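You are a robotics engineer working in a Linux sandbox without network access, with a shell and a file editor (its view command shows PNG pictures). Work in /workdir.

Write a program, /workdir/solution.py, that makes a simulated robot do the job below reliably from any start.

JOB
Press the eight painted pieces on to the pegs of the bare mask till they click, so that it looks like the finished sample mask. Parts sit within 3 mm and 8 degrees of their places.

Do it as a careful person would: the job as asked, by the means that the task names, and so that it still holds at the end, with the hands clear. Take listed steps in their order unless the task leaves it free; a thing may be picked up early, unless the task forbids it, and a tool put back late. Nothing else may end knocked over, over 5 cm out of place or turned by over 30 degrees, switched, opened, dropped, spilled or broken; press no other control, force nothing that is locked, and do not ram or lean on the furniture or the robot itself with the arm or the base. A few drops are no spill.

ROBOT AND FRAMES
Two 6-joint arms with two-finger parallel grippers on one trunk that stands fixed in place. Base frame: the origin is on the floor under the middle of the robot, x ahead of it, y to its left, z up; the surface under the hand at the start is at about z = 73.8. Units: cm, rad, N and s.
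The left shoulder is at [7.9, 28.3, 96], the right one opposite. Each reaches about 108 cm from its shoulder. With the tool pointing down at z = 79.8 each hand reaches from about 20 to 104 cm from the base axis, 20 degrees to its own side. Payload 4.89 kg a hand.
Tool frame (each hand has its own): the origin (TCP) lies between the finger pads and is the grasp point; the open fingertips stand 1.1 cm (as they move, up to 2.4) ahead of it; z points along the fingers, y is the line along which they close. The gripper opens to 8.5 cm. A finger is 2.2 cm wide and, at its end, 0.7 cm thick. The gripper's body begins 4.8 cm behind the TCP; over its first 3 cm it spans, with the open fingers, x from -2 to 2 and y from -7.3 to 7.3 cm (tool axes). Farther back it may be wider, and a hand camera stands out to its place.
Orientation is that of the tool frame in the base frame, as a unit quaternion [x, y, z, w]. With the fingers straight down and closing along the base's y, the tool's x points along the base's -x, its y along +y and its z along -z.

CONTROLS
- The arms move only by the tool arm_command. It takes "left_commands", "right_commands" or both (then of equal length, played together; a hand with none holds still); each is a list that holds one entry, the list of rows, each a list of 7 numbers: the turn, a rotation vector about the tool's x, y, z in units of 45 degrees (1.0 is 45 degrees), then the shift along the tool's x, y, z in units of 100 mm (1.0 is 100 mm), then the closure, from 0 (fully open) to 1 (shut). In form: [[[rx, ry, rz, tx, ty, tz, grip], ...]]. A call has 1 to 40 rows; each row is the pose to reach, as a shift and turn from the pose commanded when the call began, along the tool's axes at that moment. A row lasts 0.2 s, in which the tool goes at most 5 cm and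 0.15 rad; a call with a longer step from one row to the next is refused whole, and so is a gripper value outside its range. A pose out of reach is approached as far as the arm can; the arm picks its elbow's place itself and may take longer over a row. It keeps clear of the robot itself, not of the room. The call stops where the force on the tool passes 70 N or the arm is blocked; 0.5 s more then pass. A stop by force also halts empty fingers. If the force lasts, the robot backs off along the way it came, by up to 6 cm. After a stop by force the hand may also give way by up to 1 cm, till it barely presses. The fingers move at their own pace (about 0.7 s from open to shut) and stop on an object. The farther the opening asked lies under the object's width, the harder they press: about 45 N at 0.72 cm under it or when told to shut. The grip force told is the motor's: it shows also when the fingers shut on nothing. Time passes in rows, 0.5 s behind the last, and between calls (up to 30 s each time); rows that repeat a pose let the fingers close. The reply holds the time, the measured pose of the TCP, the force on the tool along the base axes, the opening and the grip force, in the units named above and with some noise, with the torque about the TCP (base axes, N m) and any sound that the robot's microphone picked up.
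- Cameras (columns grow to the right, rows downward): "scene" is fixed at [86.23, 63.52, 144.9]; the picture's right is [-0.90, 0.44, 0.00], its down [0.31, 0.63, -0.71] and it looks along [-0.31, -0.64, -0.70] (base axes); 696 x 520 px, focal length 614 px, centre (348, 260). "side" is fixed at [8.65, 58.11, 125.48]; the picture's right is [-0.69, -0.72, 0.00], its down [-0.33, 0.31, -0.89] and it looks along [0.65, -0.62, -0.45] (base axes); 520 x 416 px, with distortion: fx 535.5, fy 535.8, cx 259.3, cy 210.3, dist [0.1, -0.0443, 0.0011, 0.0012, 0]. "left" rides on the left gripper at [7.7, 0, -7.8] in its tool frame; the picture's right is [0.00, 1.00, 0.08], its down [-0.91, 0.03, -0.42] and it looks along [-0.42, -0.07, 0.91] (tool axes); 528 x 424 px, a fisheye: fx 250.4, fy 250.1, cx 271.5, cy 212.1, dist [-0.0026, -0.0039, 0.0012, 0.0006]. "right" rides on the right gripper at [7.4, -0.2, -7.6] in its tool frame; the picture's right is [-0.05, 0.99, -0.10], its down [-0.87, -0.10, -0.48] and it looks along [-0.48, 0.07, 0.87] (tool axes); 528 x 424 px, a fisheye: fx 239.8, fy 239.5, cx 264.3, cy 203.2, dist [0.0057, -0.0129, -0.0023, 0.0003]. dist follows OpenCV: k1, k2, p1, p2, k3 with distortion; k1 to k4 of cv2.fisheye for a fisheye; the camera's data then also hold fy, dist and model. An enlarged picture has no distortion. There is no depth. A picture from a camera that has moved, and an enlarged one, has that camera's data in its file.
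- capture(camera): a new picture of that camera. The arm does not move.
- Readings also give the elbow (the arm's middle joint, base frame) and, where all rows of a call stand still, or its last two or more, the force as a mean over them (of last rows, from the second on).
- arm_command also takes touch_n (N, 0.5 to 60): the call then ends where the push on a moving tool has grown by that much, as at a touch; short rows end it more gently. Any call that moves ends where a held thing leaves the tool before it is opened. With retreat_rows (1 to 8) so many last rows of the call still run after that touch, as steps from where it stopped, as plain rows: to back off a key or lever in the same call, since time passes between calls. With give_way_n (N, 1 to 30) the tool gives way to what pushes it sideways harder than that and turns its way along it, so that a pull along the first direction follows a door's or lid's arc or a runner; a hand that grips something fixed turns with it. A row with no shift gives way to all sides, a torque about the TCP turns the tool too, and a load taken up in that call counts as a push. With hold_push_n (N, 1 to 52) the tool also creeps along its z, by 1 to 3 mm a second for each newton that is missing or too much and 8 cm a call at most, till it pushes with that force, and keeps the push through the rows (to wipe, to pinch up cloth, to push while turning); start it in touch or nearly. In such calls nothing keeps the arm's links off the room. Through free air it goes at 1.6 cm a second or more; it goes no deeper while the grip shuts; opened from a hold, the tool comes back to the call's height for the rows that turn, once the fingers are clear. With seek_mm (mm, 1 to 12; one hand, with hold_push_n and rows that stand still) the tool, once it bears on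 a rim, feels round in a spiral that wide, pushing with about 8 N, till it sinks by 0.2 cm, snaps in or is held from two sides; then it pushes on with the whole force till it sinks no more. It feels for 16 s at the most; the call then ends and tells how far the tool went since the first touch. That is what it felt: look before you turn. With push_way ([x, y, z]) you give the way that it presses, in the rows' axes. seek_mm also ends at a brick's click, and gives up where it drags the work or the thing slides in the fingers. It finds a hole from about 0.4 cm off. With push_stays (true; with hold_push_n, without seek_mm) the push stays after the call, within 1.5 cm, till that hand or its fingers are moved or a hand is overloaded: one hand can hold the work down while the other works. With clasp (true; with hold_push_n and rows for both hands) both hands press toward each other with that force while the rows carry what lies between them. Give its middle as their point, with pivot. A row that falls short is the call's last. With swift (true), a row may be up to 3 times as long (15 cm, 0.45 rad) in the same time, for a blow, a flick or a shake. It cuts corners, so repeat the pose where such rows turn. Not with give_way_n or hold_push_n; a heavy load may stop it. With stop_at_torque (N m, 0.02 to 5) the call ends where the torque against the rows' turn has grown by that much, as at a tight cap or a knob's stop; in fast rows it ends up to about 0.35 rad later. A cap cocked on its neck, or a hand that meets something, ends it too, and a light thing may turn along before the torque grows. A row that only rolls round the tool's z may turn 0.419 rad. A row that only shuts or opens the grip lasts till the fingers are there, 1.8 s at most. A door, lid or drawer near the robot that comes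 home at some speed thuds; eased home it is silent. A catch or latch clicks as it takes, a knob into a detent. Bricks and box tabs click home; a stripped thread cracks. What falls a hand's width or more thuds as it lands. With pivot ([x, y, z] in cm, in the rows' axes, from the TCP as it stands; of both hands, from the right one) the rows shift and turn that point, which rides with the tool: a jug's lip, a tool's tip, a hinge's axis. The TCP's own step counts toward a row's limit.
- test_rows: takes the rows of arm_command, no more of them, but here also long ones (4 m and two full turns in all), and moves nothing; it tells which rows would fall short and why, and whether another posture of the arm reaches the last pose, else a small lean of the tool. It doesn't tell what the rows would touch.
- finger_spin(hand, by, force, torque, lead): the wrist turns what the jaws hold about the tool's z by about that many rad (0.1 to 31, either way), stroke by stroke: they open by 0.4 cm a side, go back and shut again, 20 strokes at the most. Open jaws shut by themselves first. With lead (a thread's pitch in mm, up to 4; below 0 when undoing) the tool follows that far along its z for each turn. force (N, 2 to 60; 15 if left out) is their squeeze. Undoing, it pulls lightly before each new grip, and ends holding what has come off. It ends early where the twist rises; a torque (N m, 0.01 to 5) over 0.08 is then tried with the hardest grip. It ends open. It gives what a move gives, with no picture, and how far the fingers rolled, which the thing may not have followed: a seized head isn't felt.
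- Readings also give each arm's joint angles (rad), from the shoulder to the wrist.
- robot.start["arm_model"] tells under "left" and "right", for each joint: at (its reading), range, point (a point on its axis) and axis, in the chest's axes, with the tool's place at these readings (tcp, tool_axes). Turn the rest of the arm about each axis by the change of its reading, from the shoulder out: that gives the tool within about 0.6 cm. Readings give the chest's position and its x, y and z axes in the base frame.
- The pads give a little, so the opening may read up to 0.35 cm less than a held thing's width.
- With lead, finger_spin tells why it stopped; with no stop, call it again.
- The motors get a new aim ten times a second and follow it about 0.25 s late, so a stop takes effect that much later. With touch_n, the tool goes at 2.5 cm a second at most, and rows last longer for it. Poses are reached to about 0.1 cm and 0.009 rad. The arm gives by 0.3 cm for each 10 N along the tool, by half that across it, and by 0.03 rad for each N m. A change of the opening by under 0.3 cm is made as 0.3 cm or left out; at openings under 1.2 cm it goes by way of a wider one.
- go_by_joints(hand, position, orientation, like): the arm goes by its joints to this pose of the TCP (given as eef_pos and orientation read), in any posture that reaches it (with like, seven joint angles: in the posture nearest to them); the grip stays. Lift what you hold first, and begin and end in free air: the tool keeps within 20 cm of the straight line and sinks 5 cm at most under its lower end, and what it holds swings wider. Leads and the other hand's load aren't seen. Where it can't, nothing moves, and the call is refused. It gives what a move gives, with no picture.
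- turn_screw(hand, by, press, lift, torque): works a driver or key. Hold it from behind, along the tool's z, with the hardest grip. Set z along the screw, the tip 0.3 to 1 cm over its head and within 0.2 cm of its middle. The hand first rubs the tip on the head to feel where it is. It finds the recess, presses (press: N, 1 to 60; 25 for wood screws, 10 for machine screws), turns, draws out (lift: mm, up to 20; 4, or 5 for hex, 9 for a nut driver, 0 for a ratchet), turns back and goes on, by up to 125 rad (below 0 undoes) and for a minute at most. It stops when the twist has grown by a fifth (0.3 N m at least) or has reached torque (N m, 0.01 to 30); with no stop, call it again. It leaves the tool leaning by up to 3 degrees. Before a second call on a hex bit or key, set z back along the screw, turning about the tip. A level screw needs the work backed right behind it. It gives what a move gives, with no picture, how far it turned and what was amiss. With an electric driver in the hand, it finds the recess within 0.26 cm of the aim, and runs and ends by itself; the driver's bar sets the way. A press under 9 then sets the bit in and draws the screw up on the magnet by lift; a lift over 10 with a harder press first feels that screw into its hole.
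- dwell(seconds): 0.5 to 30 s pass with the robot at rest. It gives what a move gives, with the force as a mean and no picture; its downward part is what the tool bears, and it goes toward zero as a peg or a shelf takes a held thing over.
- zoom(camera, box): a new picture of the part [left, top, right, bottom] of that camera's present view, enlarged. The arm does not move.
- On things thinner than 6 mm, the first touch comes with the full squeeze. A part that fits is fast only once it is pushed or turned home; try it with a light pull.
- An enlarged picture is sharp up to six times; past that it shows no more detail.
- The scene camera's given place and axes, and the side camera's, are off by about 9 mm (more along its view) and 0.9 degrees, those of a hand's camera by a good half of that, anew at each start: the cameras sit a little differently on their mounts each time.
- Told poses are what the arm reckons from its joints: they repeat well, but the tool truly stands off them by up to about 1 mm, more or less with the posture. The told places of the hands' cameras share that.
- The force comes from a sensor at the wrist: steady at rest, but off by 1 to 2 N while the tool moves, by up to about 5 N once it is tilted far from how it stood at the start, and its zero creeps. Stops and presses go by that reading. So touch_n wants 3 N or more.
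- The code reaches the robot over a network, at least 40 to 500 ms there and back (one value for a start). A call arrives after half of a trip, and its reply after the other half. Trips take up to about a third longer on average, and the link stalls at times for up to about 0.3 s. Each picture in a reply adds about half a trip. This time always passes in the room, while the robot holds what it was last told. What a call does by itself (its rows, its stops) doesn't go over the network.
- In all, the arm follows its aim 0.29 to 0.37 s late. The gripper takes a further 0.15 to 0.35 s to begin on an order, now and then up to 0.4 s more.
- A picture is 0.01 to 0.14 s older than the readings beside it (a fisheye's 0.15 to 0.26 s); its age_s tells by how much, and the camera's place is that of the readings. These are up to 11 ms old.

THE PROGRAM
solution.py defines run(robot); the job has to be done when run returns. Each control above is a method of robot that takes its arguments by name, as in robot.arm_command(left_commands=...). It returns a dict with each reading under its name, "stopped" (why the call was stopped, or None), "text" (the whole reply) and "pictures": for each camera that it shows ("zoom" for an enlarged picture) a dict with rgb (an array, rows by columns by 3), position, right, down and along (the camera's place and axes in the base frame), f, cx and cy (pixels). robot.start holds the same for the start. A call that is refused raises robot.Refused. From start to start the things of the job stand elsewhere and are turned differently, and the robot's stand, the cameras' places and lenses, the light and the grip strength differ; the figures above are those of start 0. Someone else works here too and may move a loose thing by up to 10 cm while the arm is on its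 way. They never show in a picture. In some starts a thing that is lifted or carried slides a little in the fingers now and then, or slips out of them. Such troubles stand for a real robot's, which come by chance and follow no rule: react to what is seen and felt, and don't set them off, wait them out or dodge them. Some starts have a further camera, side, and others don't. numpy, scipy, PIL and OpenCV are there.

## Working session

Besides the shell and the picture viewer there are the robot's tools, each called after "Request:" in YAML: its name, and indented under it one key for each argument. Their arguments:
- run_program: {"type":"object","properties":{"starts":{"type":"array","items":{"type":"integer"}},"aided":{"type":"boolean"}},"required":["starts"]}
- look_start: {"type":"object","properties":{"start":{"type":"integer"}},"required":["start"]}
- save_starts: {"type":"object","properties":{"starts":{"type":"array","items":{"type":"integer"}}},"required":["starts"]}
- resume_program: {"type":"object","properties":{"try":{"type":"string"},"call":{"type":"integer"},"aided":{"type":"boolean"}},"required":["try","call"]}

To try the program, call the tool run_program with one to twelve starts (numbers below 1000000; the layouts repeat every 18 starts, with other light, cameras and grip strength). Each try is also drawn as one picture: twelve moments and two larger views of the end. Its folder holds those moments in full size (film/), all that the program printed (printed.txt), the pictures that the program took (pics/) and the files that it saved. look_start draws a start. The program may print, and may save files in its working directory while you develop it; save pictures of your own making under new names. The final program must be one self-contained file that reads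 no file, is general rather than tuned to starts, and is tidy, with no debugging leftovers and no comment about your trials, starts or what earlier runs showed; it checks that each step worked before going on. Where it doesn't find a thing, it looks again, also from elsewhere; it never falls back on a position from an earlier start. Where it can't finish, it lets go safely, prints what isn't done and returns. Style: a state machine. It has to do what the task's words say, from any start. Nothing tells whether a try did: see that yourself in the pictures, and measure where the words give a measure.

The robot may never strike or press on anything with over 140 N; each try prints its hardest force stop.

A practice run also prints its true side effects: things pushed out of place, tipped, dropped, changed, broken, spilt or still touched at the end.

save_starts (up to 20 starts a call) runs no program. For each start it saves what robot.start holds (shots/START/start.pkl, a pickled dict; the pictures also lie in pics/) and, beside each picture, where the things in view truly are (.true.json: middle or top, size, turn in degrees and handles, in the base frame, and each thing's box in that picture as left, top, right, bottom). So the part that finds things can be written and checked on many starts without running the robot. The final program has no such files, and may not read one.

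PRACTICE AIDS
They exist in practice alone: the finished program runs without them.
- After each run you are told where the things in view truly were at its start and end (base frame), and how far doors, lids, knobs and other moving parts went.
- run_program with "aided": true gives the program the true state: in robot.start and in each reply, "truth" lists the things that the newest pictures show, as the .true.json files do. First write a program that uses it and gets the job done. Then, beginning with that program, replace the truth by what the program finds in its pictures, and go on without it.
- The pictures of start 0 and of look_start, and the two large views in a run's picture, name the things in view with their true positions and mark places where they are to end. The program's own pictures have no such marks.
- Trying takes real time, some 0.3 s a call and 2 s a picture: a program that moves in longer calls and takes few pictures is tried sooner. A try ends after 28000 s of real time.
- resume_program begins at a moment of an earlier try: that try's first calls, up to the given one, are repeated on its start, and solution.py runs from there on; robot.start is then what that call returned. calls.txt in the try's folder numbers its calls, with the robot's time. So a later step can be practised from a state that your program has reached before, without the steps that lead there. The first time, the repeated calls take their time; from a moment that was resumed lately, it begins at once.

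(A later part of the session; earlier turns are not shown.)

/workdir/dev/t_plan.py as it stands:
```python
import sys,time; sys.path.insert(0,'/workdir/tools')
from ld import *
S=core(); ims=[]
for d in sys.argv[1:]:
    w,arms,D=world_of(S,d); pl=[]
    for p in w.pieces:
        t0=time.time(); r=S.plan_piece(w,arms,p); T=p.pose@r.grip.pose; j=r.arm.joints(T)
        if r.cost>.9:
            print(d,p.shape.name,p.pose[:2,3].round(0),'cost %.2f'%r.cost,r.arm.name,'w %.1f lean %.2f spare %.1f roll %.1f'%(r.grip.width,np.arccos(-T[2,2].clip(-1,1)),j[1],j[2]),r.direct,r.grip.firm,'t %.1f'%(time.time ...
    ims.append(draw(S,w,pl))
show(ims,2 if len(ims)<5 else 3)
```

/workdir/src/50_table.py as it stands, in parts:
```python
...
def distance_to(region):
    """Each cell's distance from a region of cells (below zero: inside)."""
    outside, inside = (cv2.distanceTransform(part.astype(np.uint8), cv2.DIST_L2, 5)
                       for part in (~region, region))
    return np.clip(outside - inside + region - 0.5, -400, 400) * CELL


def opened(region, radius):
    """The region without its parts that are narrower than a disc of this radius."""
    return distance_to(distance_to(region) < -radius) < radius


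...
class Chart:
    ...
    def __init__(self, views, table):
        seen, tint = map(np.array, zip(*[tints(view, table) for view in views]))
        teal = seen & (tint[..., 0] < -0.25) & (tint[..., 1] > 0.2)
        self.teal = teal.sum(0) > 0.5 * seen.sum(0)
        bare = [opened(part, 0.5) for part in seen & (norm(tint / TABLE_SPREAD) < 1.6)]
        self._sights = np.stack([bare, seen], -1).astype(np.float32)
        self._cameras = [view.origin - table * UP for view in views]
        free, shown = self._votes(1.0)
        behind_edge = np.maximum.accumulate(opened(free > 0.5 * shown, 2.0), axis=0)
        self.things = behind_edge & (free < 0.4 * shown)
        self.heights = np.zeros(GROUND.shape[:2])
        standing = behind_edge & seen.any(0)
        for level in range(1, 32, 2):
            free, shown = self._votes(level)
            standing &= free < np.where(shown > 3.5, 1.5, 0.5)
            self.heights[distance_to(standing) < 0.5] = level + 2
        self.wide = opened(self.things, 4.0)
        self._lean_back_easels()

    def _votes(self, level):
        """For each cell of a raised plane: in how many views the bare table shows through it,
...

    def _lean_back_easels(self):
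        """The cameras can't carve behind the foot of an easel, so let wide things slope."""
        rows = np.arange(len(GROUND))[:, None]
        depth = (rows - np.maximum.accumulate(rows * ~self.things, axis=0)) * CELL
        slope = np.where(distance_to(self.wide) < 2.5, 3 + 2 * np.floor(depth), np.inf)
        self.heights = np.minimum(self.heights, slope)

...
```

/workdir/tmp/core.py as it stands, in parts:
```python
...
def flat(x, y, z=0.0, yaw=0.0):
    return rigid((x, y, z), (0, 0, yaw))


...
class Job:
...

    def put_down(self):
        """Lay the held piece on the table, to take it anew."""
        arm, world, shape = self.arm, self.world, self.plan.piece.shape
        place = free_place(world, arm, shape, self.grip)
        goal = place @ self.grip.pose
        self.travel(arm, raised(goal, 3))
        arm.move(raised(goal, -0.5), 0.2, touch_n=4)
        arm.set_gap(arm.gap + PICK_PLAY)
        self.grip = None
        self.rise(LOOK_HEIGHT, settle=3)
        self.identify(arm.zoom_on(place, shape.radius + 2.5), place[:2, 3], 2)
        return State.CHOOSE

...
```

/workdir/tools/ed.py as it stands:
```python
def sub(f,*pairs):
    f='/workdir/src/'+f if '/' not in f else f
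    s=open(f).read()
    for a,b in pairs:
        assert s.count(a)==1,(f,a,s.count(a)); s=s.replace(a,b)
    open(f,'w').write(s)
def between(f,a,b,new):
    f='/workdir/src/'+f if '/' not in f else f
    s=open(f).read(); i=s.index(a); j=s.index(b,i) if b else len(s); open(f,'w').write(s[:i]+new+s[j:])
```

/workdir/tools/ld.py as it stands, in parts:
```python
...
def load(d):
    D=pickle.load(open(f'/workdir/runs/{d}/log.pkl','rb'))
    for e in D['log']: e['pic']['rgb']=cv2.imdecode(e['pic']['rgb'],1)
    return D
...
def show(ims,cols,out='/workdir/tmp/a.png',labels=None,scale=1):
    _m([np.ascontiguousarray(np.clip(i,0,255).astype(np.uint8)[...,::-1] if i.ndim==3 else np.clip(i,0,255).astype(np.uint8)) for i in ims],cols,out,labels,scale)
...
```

View /workdir/tmp/a.png

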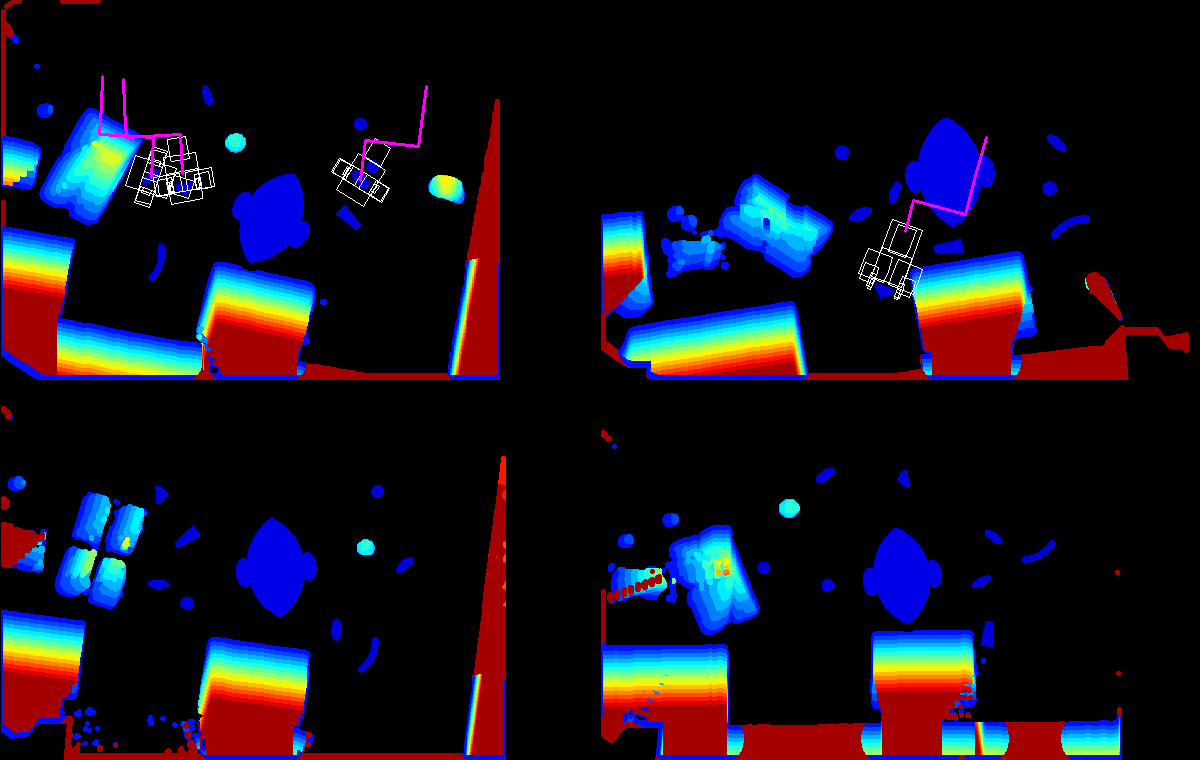

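```bash
cd /workdir && python3 - <<'E'
import sys; sys.path.insert(0,'tools')
from ed import *
sub('50_table.py',('''        self._lean_back_easels()

    def _votes''','''        self._flatten_boards()
        self._lean_back_easels()

    def _votes'''),('''    def _lean_back_easels(self):''','''    def _flatten_boards(self):
        """Carving leaves a hump over boards and mats; wide things that are mostly low are flat."""
        flat_things = opened(self.teal, 3.5)
        labels, count = ndimage.label(opened(~opened(~self.things, 1.5), 5.0))
        for label in range(1, count + 1):
            if np.percentile(self.heights[labels == label], 30) < 10:
                flat_things |= labels == label
        self.heights[(distance_to(flat_things) < 1.5) & (self.heights > 3)] = 3

    def _lean_back_easels(self):'''))
from ld import *
D=load('011_start3'); i=[k for k,e in enumerate(D['log']) if e['state']=='put_down'][0]
show([cv2.resize(D['log'][k]['pic']['rgb'],None,fx=.6,fy=.6) for k in (i-1,i)],2,'tmp/b.png')
E
python3 dev/t_plan.py 011_start{1,2,3,4,5,6,7,8}; python3 tools/rep.py c 11_3 91 93 900
```

```text
011_start1 mouth [75. 20.] cost 1.75 left w 5.2 lean 0.00 spare 20.5 roll 0.4 False False t 0.4 [ 2.6  7.   9.9  9.9  3.8  7.2 19.6 17.2 12.7 12.5 12. ] [ 30.   30.5  16.9  17.4 100. ] 0.0
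011_start2 brow [48. 52.] cost 1.15 left w 1.8 lean 0.36 spare 42.5 roll 0.8 True True t 0.1 [12.7 12.7 16.2 16.  13.5 13.5 13.7 13.9 15.1  8.5 13.7] [ 24.8  16.5  10.9   6.1 100. ] 0.71
011_start3 crest [102.   1.] cost 3.15 right w 3.6 lean 0.81 spare 1.5 roll 2.8 False False t 0.9 [8.3 8.7 9.9 9.  3.4 3.2 2.8 4.3 6.3 5.4 8.8] [24.7 28.3 17.2 34.8 38.8] 1.42
011_start8 eye [106.  14.] cost 2.59 left w 3.4 lean 0.80 spare 1.1 roll 2.8 True True t 0.2 [ 9.8  8.2  5.6  4.1 11.  10.6  9.4  9.   7.4 10.8  7.5] [18.4 22.6 12.1 13.1 17.5] 1.42
91 APPROACH crest | #543 arm_c right t=965.1 [41.95, -45.95, 110.32] F [0.5, 0.1, -0.5] gap 8.52 0.1 | #544 arm_c left t=971.9 [101.64, 1.45, 81.22] F [-0.5, -1.3, -0.1] gap 6.24 0.1 | #545 zoom left [191, 118, 321, 206] pic248 | refine crest q 0.859 d [0.26 -0.18 0.36] [-0.2 -0.6 -0.2]
92 GRASP crest | #546 arm_c left t=975.5 [101.21, 1.04, 76.82] F [-0.9, -1.3, 0.4] gap 6.24 0.0 {'touch_n': 8} | #547 arm_c left t=977.5 [101.21, 1.04, 76.83] F [-0.8, -1.5, 0.5] gap 4.56 21.1 | #548 arm_c left t=979.0 [101.2, 1.03, 81.8] F [-0.1, -1.9, 0.2] gap 4.56 20.8
93 PUT_DOWN crest | #549 arm_c left t=983.5 [77.23, -1.59, 79.7] F [-0.3, -0.1, 0.2] gap 4.56 20.7 | #550 arm_c left t=987.8 [77.21, -1.6, 76.84] F [-0.4, -0.5, 0.9] gap 4.56 20.2 {'touch_n': 4} TOUCH | #551 arm_c left t=989.3 [77.21, -1.59, 76.84] F [-0.2, -0.4, 0.3] gap 6.2 0.0 | #552 arm_c left t=991.4 [77.2, -1.58, 81.85] F [0.1, 0.8, -0.4] gap 6.2 0.1 | #553 zoom left [183, 101, 341, 207] pic249 | refine crest q 0.023 d [-0.09 -0.27 -0.] [0. 0. -5.1] | refine crest q 0.077 d [-0.38 0.09 -0.01] [0. 0. 5.6] | refine crest q 0.259 d [-0.44 0.25 0.01] [0. -0. 15.6]
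```

View /workdir/tmp/a.png

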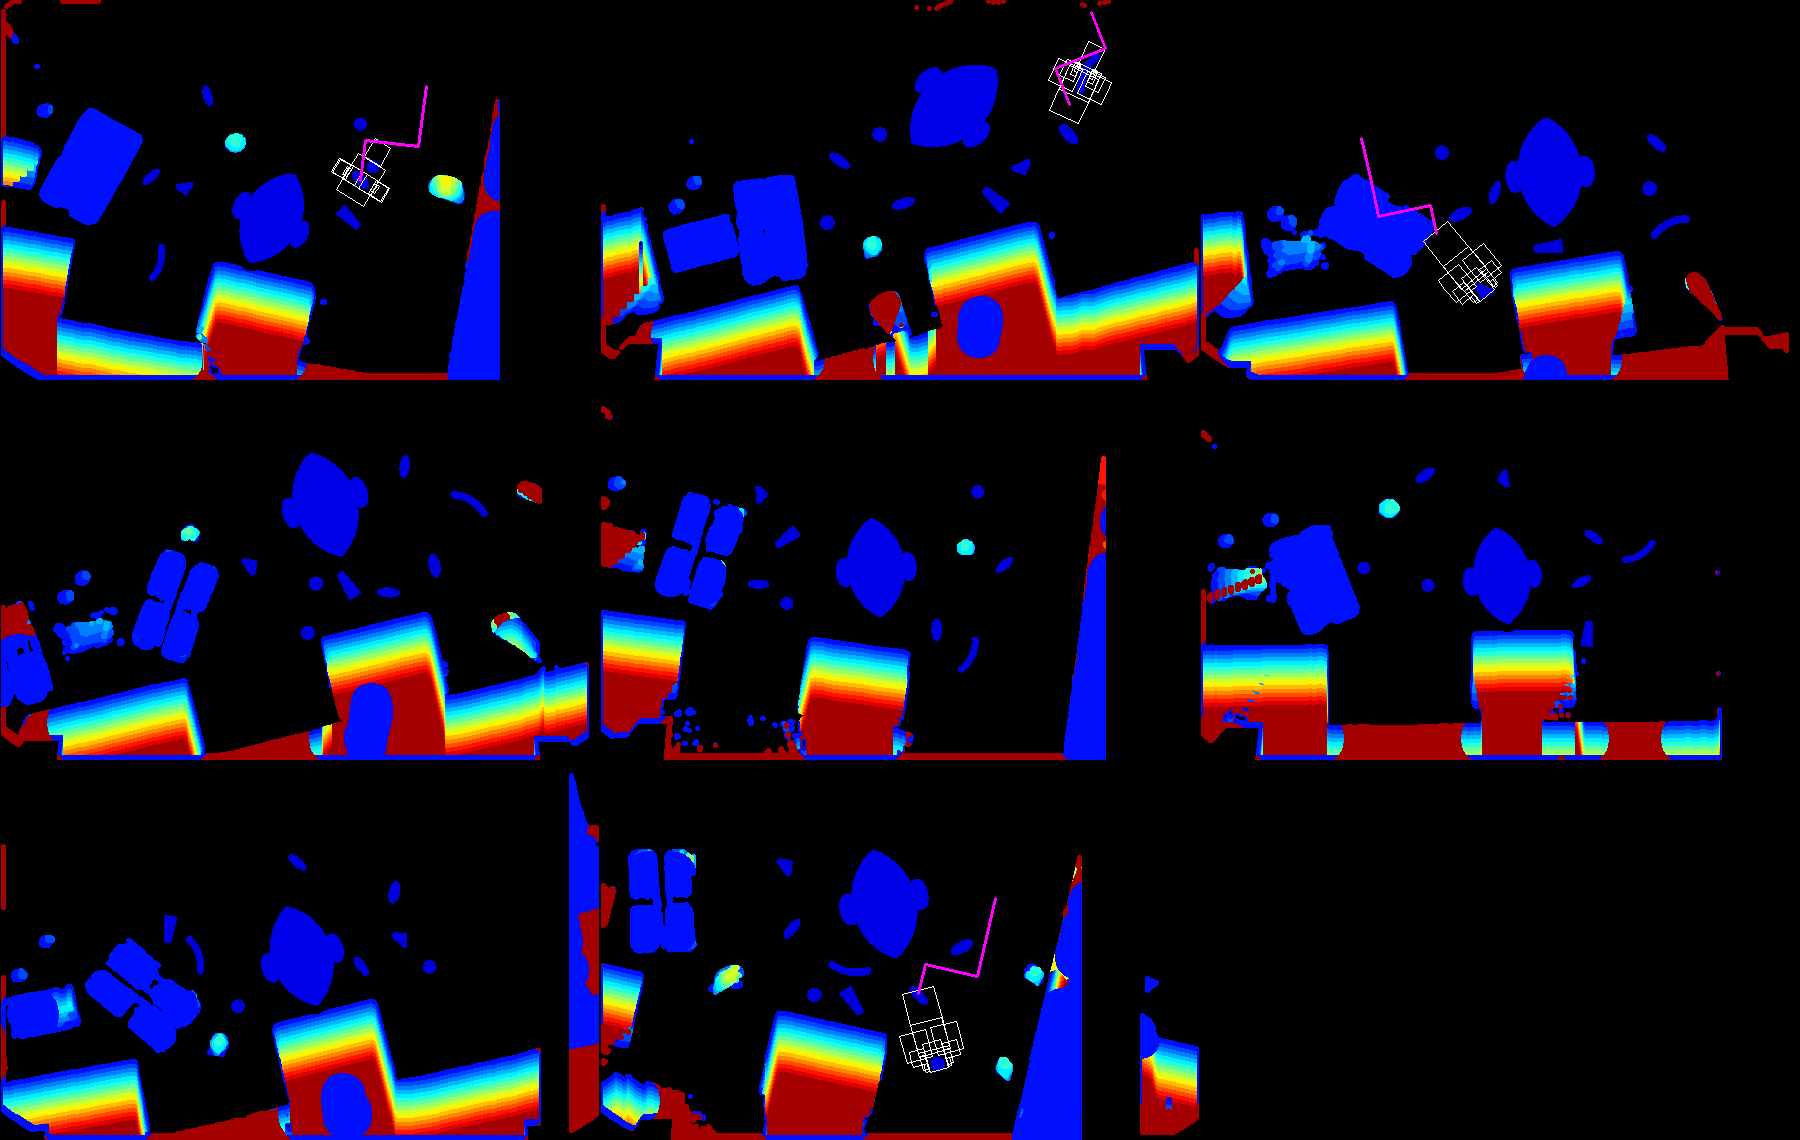

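View /workdir/tmp/b.png

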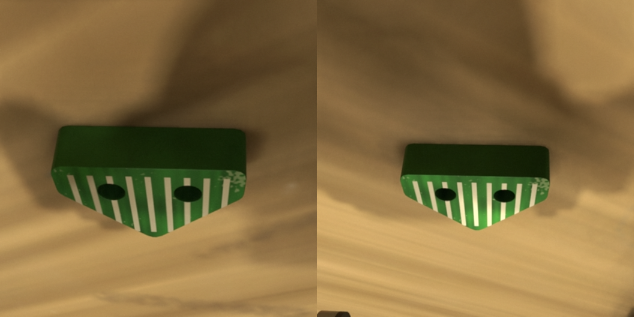

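```bash
cd /workdir && ls && wc -l src/*.py && cat src/10_base.py src/20_shapes.py
```

```text
dev
mk.sh
pics
runs
shots
solution.py
src
start0
tmp
tools
  103 src/10_base.py
  159 src/20_shapes.py
  267 src/30_vision.py
  159 src/40_arm.py
  146 src/50_table.py
  236 src/60_world.py
  423 src/70_job.py
 1493 total
"""Press the eight painted pieces on to the pegs of the bare mask.

Lengths are in cm, angles in rad, forces in N; poses are 4x4 matrices.
"""
import re
from collections import Counter
from dataclasses import dataclass
from enum import Enum, auto

import cv2
import numpy as np
from scipy import ndimage
from scipy.optimize import least_squares
from scipy.spatial import cKDTree
from scipy.spatial.transform import Rotation

TABLE_GUESS = 73.8
UP = np.array([0.0, 0.0, 1.0])


# ---------------------------------------------------------------- geometry

def rigid(shift=(0, 0, 0), turn=(0, 0, 0)):
    pose = np.eye(4)
    pose[:3, :3] = cv2.Rodrigues(np.array(turn, float))[0]
    pose[:3, 3] = shift
    return pose


def flat(x, y, z=0.0, yaw=0.0):
    return rigid((x, y, z), (0, 0, yaw))


def inverse(pose):
    return np.linalg.inv(pose)


def apply(pose, points):
    return np.asarray(points, float) @ pose[:3, :3].T + pose[:3, 3]


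def turn_of(pose):
    return Rotation.from_matrix(pose[:3, :3]).as_rotvec()


def yaw_of(pose):
    return np.arctan2(pose[1, 0], pose[0, 0])


def tilt_of(pose):
    return np.arccos(np.clip(pose[2, 2], -1, 1))


def raised(pose, height):
    return flat(0, 0, height) @ pose


def norm(vectors):
    return np.linalg.norm(vectors, axis=-1)


def unit(vectors):
    return vectors / (norm(vectors)[..., None] + 1e-12)


def apart(pose, other):
    """Horizontal distance between two poses."""
    return norm(pose[:2, 3] - other[:2, 3])


def at_height(points, z=0.0):
    points = np.asarray(points, float)
    return np.concatenate([points, np.full(points.shape[:-1] + (1,), z)], -1)


def polar(radius, angle):
    return np.stack([radius * np.cos(angle), radius * np.sin(angle)], -1)


def circle(count, radius=1.0):
    return polar(radius, np.arange(count) * 2 * np.pi / count)


def grid(xs, ys):
    return np.stack(np.meshgrid(xs, ys, indexing="ij"), -1)


def span(reach, step):
    count = int(np.ceil(reach / step - 1e-9))
    return np.arange(-count, count + 1) * step


def walk(line, step, closed=False):
    """Evenly spaced points of a polyline and its right-hand normals there."""
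    line = np.asarray(line, float)
    if closed:
        line = np.vstack([line, line[:1]])
    run_length = np.r_[0, np.cumsum(norm(np.diff(line, axis=0)))]
    stops = np.linspace(0, run_length[-1], max(2, round(run_length[-1] / step) + 1))
    knots = np.stack([np.interp(stops, run_length, line[:, k]) for k in (0, 1)], -1)
    middles = (stops[1:] + stops[:-1]) / 2
    points = np.stack([np.interp(middles, run_length, line[:, k]) for k in (0, 1)], -1)
    return points, unit(np.diff(knots, axis=0))[:, ::-1] * (1, -1)


# ------------------------------------------------------------ the mask kit
# Drawings of the painted faces at nominal size; the kit's true size is measured.

HOLE_RADIUS = 0.33
PEG_PROFILE = np.array([(0.29, 0.07), (0.29, 0.96), (0.2, 1.1)])  # (radius, height)
BRIGHTNESS, WARMTH = 0, 1  # picture channels in which edges are sought


@dataclass
class Edges:
    """Points on edges; the normals point to where the channel is higher."""
    points: np.ndarray
    normals: np.ndarray
    channels: np.ndarray

    @staticmethod
    def planar(points, normals, channel):
        return Edges(at_height(points), at_height(normals), np.full(len(points), channel))

    def __add__(self, other):
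        return Edges(np.vstack([self.points, other.points]),
                     np.vstack([self.normals, other.normals]),
                     np.r_[self.channels, other.channels])

    def __getitem__(self, keep):
        return Edges(self.points[keep], self.normals[keep], self.channels[keep])


class Shape:
    """A flat part. Its origin lies on the painted face, with z out of that face."""

    def __init__(self, name, outline, thickness, holes, strokes, light, period, pen=0.14):
        self.name, self.thickness, self.light, self.period = name, thickness, light, period
        self.outline = np.asarray(outline, float)
        self.holes = np.array(holes, float).reshape(-1, 2)
        self.radius = norm(self.outline).max()
        self.rim, self.rim_normals = walk(self.outline, self.radius / 10, closed=True)
        self.corners = np.vstack([at_height(self.rim), at_height(self.rim, -thickness)])
        self.marks = self._marks(strokes, pen)
        paint = np.vstack([walk(stroke, 0.05)[0] for stroke in strokes])
        spots = grid(*[span(self.radius, np.sqrt(self.radius) / 7)] * 2).reshape(-1, 2)
        spots = spots @ flat(0, 0, yaw=0.4)[:2, :2]
        self.body = spots[self.depth(spots) > 0.1]
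        self.plain = self.body[(cKDTree(paint).query(self.body)[0] > pen)
                               & (self._off_holes(self.body) > 0.08)]
        self.paint = paint[(self.depth(paint) > 0.08) & (self._off_holes(paint) > 0.08)][::4]
        self.bores = (self.holes[:, None] + circle(8, 0.2)).reshape(-1, 2)

    def depth(self, points):
        """How far the points lie inside the outline (below zero: outside)."""
        contour = self.outline.astype(np.float32)
        return np.array([cv2.pointPolygonTest(contour, (float(x), float(y)), True)
                         for x, y in points])

    def yaws(self, step):
        return np.arange(0, self.period, step) if self.period else np.zeros(1)

    def _off_holes(self, points):
        return norm(points[:, None] - self.holes).min(1, initial=np.inf) - HOLE_RADIUS

    def _marks(self, strokes, pen):
        """The edges of the painted strokes and of the holes."""
        sign = -1 if self.light else 1
        points, normals = [], []
        for stroke in strokes:
            middle, across = walk(stroke, 0.16)
            for side in (across, -across):
                edge = middle + side * pen / 2
                keep = (self.depth(edge) > 0.1) & (self._off_holes(edge) > 0.1)
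                points.append(edge[keep])
                normals.append(sign * side[keep])
            if len(stroke) == 2:
                dense = walk(stroke, 0.005)[0]
                ends = dense[self.depth(dense) > 0][[0, -1]]
                keep = np.repeat(np.flatnonzero((self.depth(ends) > 0.1) | self.light), 2)
                points.append(ends[keep])
                normals.append(sign * unit(ends - ends[::-1])[keep])
        for hole in self.holes:
            points.append(hole + circle(16, HOLE_RADIUS))
            normals.append(circle(16))
        return Edges.planar(np.vstack(points), np.vstack(normals), BRIGHTNESS)


def stripes(count, reach, low, high):
    return [np.array([(x, low), (x, high)]) for x in np.linspace(-reach, reach, count)]


def rounded(corners):
    return ndimage.gaussian_filter1d(walk(corners, 0.05, closed=True)[0], 3, axis=0, mode="wrap")


def brow_outline():
    x = np.linspace(-4.2, 4.2, 29)
    middle, side = np.c_[x, 0.5 - x ** 2 / 18], 0.8 * unit(np.c_[-x / 9, -np.ones(29)])
    cap = middle[-1] + polar(0.8, np.arctan2(*side[-1, ::-1]) + np.linspace(0, np.pi, 12)[1:-1])
    return np.vstack([middle + side, cap, (middle - side)[::-1], cap[::-1] * (-1, 1)])


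def mask_outline():
    y = -12.83 * np.cos(np.linspace(0, np.pi, 400))
    face = 7.425 * (1 - (np.abs(y) / 12.9) ** 2.215) ** 0.834
    lobe = (8.4, 0.5) + circle(200) * (2.09, 3.65)
    lobe = np.roll(lobe, 100, axis=0)
    lobe = lobe[lobe[:, 0] > np.interp(lobe[:, 1], y, face)]
    side = np.c_[face, y]
    half = np.vstack([side[y < lobe[0, 1]], lobe, side[y > lobe[-1, 1]]])
    return np.vstack([half, half[::-1] * (-1, 1)])


def mask_strokes():
    way = np.linspace(0.1, 1, 150)
    spiral = polar(0.18 + 1.32 * way, np.radians(105) + (way - 1) * 4 * np.pi)
    chevron = np.array([(-1.2, 0.755), (0, 0), (1.2, 0.755)])
    return [spiral + (-4.175, -2.515), spiral + (4.18, -2.515),
            chevron + (0, -10.59), chevron + (0, -11.49)]


RING = polar(1.0, np.linspace(0, 2 * np.pi, 73))
MASK = Shape("mask", mask_outline(), 1.7, [], mask_strokes(), False, 2 * np.pi, pen=0.16)
EYE = Shape("eye", circle(48, 1.6), 1.2, [(0, 0)], [RING * 0.635, RING * 1.275], False, 0)
EAR = Shape("ear", circle(48) * (2.7, 1.1), 1.2, [(-1.3, 0), (1.3, 0)],
            stripes(4, 1.955, -0.885, 0.885), False, np.pi)
MOUTH = Shape("mouth", circle(48) * (2.8, 1.3), 1.2, [(-1.5, 0), (1.5, 0)],
              stripes(9, 2.235, -1.05, 1.05), True, np.pi)
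NOSE = Shape("nose", rounded([(-3.3, -1.6), (3.3, -0.8), (3.3, 0.8), (-3.3, 1.6)]), 1.8,
             [(-1.8, 0), (1.8, 0)], stripes(4, 2.38, -1.25, 1.25), False, 2 * np.pi)
BROW = Shape("brow", brow_outline(), 1.2, [(-3, 0), (3, 0)],
             stripes(9, 4.02, -1.03, 1.06), True, 2 * np.pi)
CREST = Shape("crest", rounded([(-2.2, -0.9), (2.2, -0.9), (2.2, 0.1), (0, 2.1), (-2.2, 0.1)]),
              1.2, [(-0.9, 0), (0.9, 0)], stripes(9, 1.77, -0.61, 1.69), True, 2 * np.pi)

# Where the pieces belong on the mask (shape, x, y, yaw), in an order that leaves the fingers room.
SEATS = ((EYE, -3.9, 2.0, 0), (EYE, 3.9, 2.0, 0), (BROW, 0, 5.7, 0), (CREST, 0, 9.3, 0),
         (MOUTH, 0, -7.5, 0), (NOSE, 0, -1.2, np.pi / 2),
         (EAR, -8.8, 0.5, np.pi / 2), (EAR, 8.8, 0.5, np.pi / 2))

# Where the fingers get a firm hold: x, y and the yaw of the pads.
FIRM_HOLDS = {EYE: [(0, 0, 0)], EAR: [(0, 0, 0)], MOUTH: [(0, 0, 0)], BROW: [(0, 0.5, 0)],
              NOSE: [(0, 0, 0), (0, 0, np.pi / 2)], CREST: [(0, -0.3, np.pi / 2), (0, 0.6, 0)]}


def peg_edges(pegs, camera):
    """The silhouettes of pegs for a camera whose place is given in the mask's drawing."""
    normals = np.tile(circle(12), (len(pegs), 1))
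    feet = np.repeat(pegs, 12, axis=0)
    lean = ((feet - camera[:2]) * normals).sum(1) / camera[2]
    radius, height = PEG_PROFILE[np.argmax(PEG_PROFILE @ [np.ones(len(lean)), lean], axis=0)].T
    return Edges(np.c_[feet + normals * radius[:, None], height], at_height(-normals),
                 np.full(len(feet), WARMTH))


def rim_edges(camera):
    """The mask's rim; where the camera faces its side, the bevel hides a little of the paint."""
    points, normals = walk(MASK.outline, 0.4, closed=True)
    facing = ((camera[:2] - points) * normals).sum(1) / camera[2]
    bevel = np.interp(facing, (0.15, 0.5), (0, 0.08))
    return Edges.planar(points - normals * bevel[:, None], normals, WARMTH)
```

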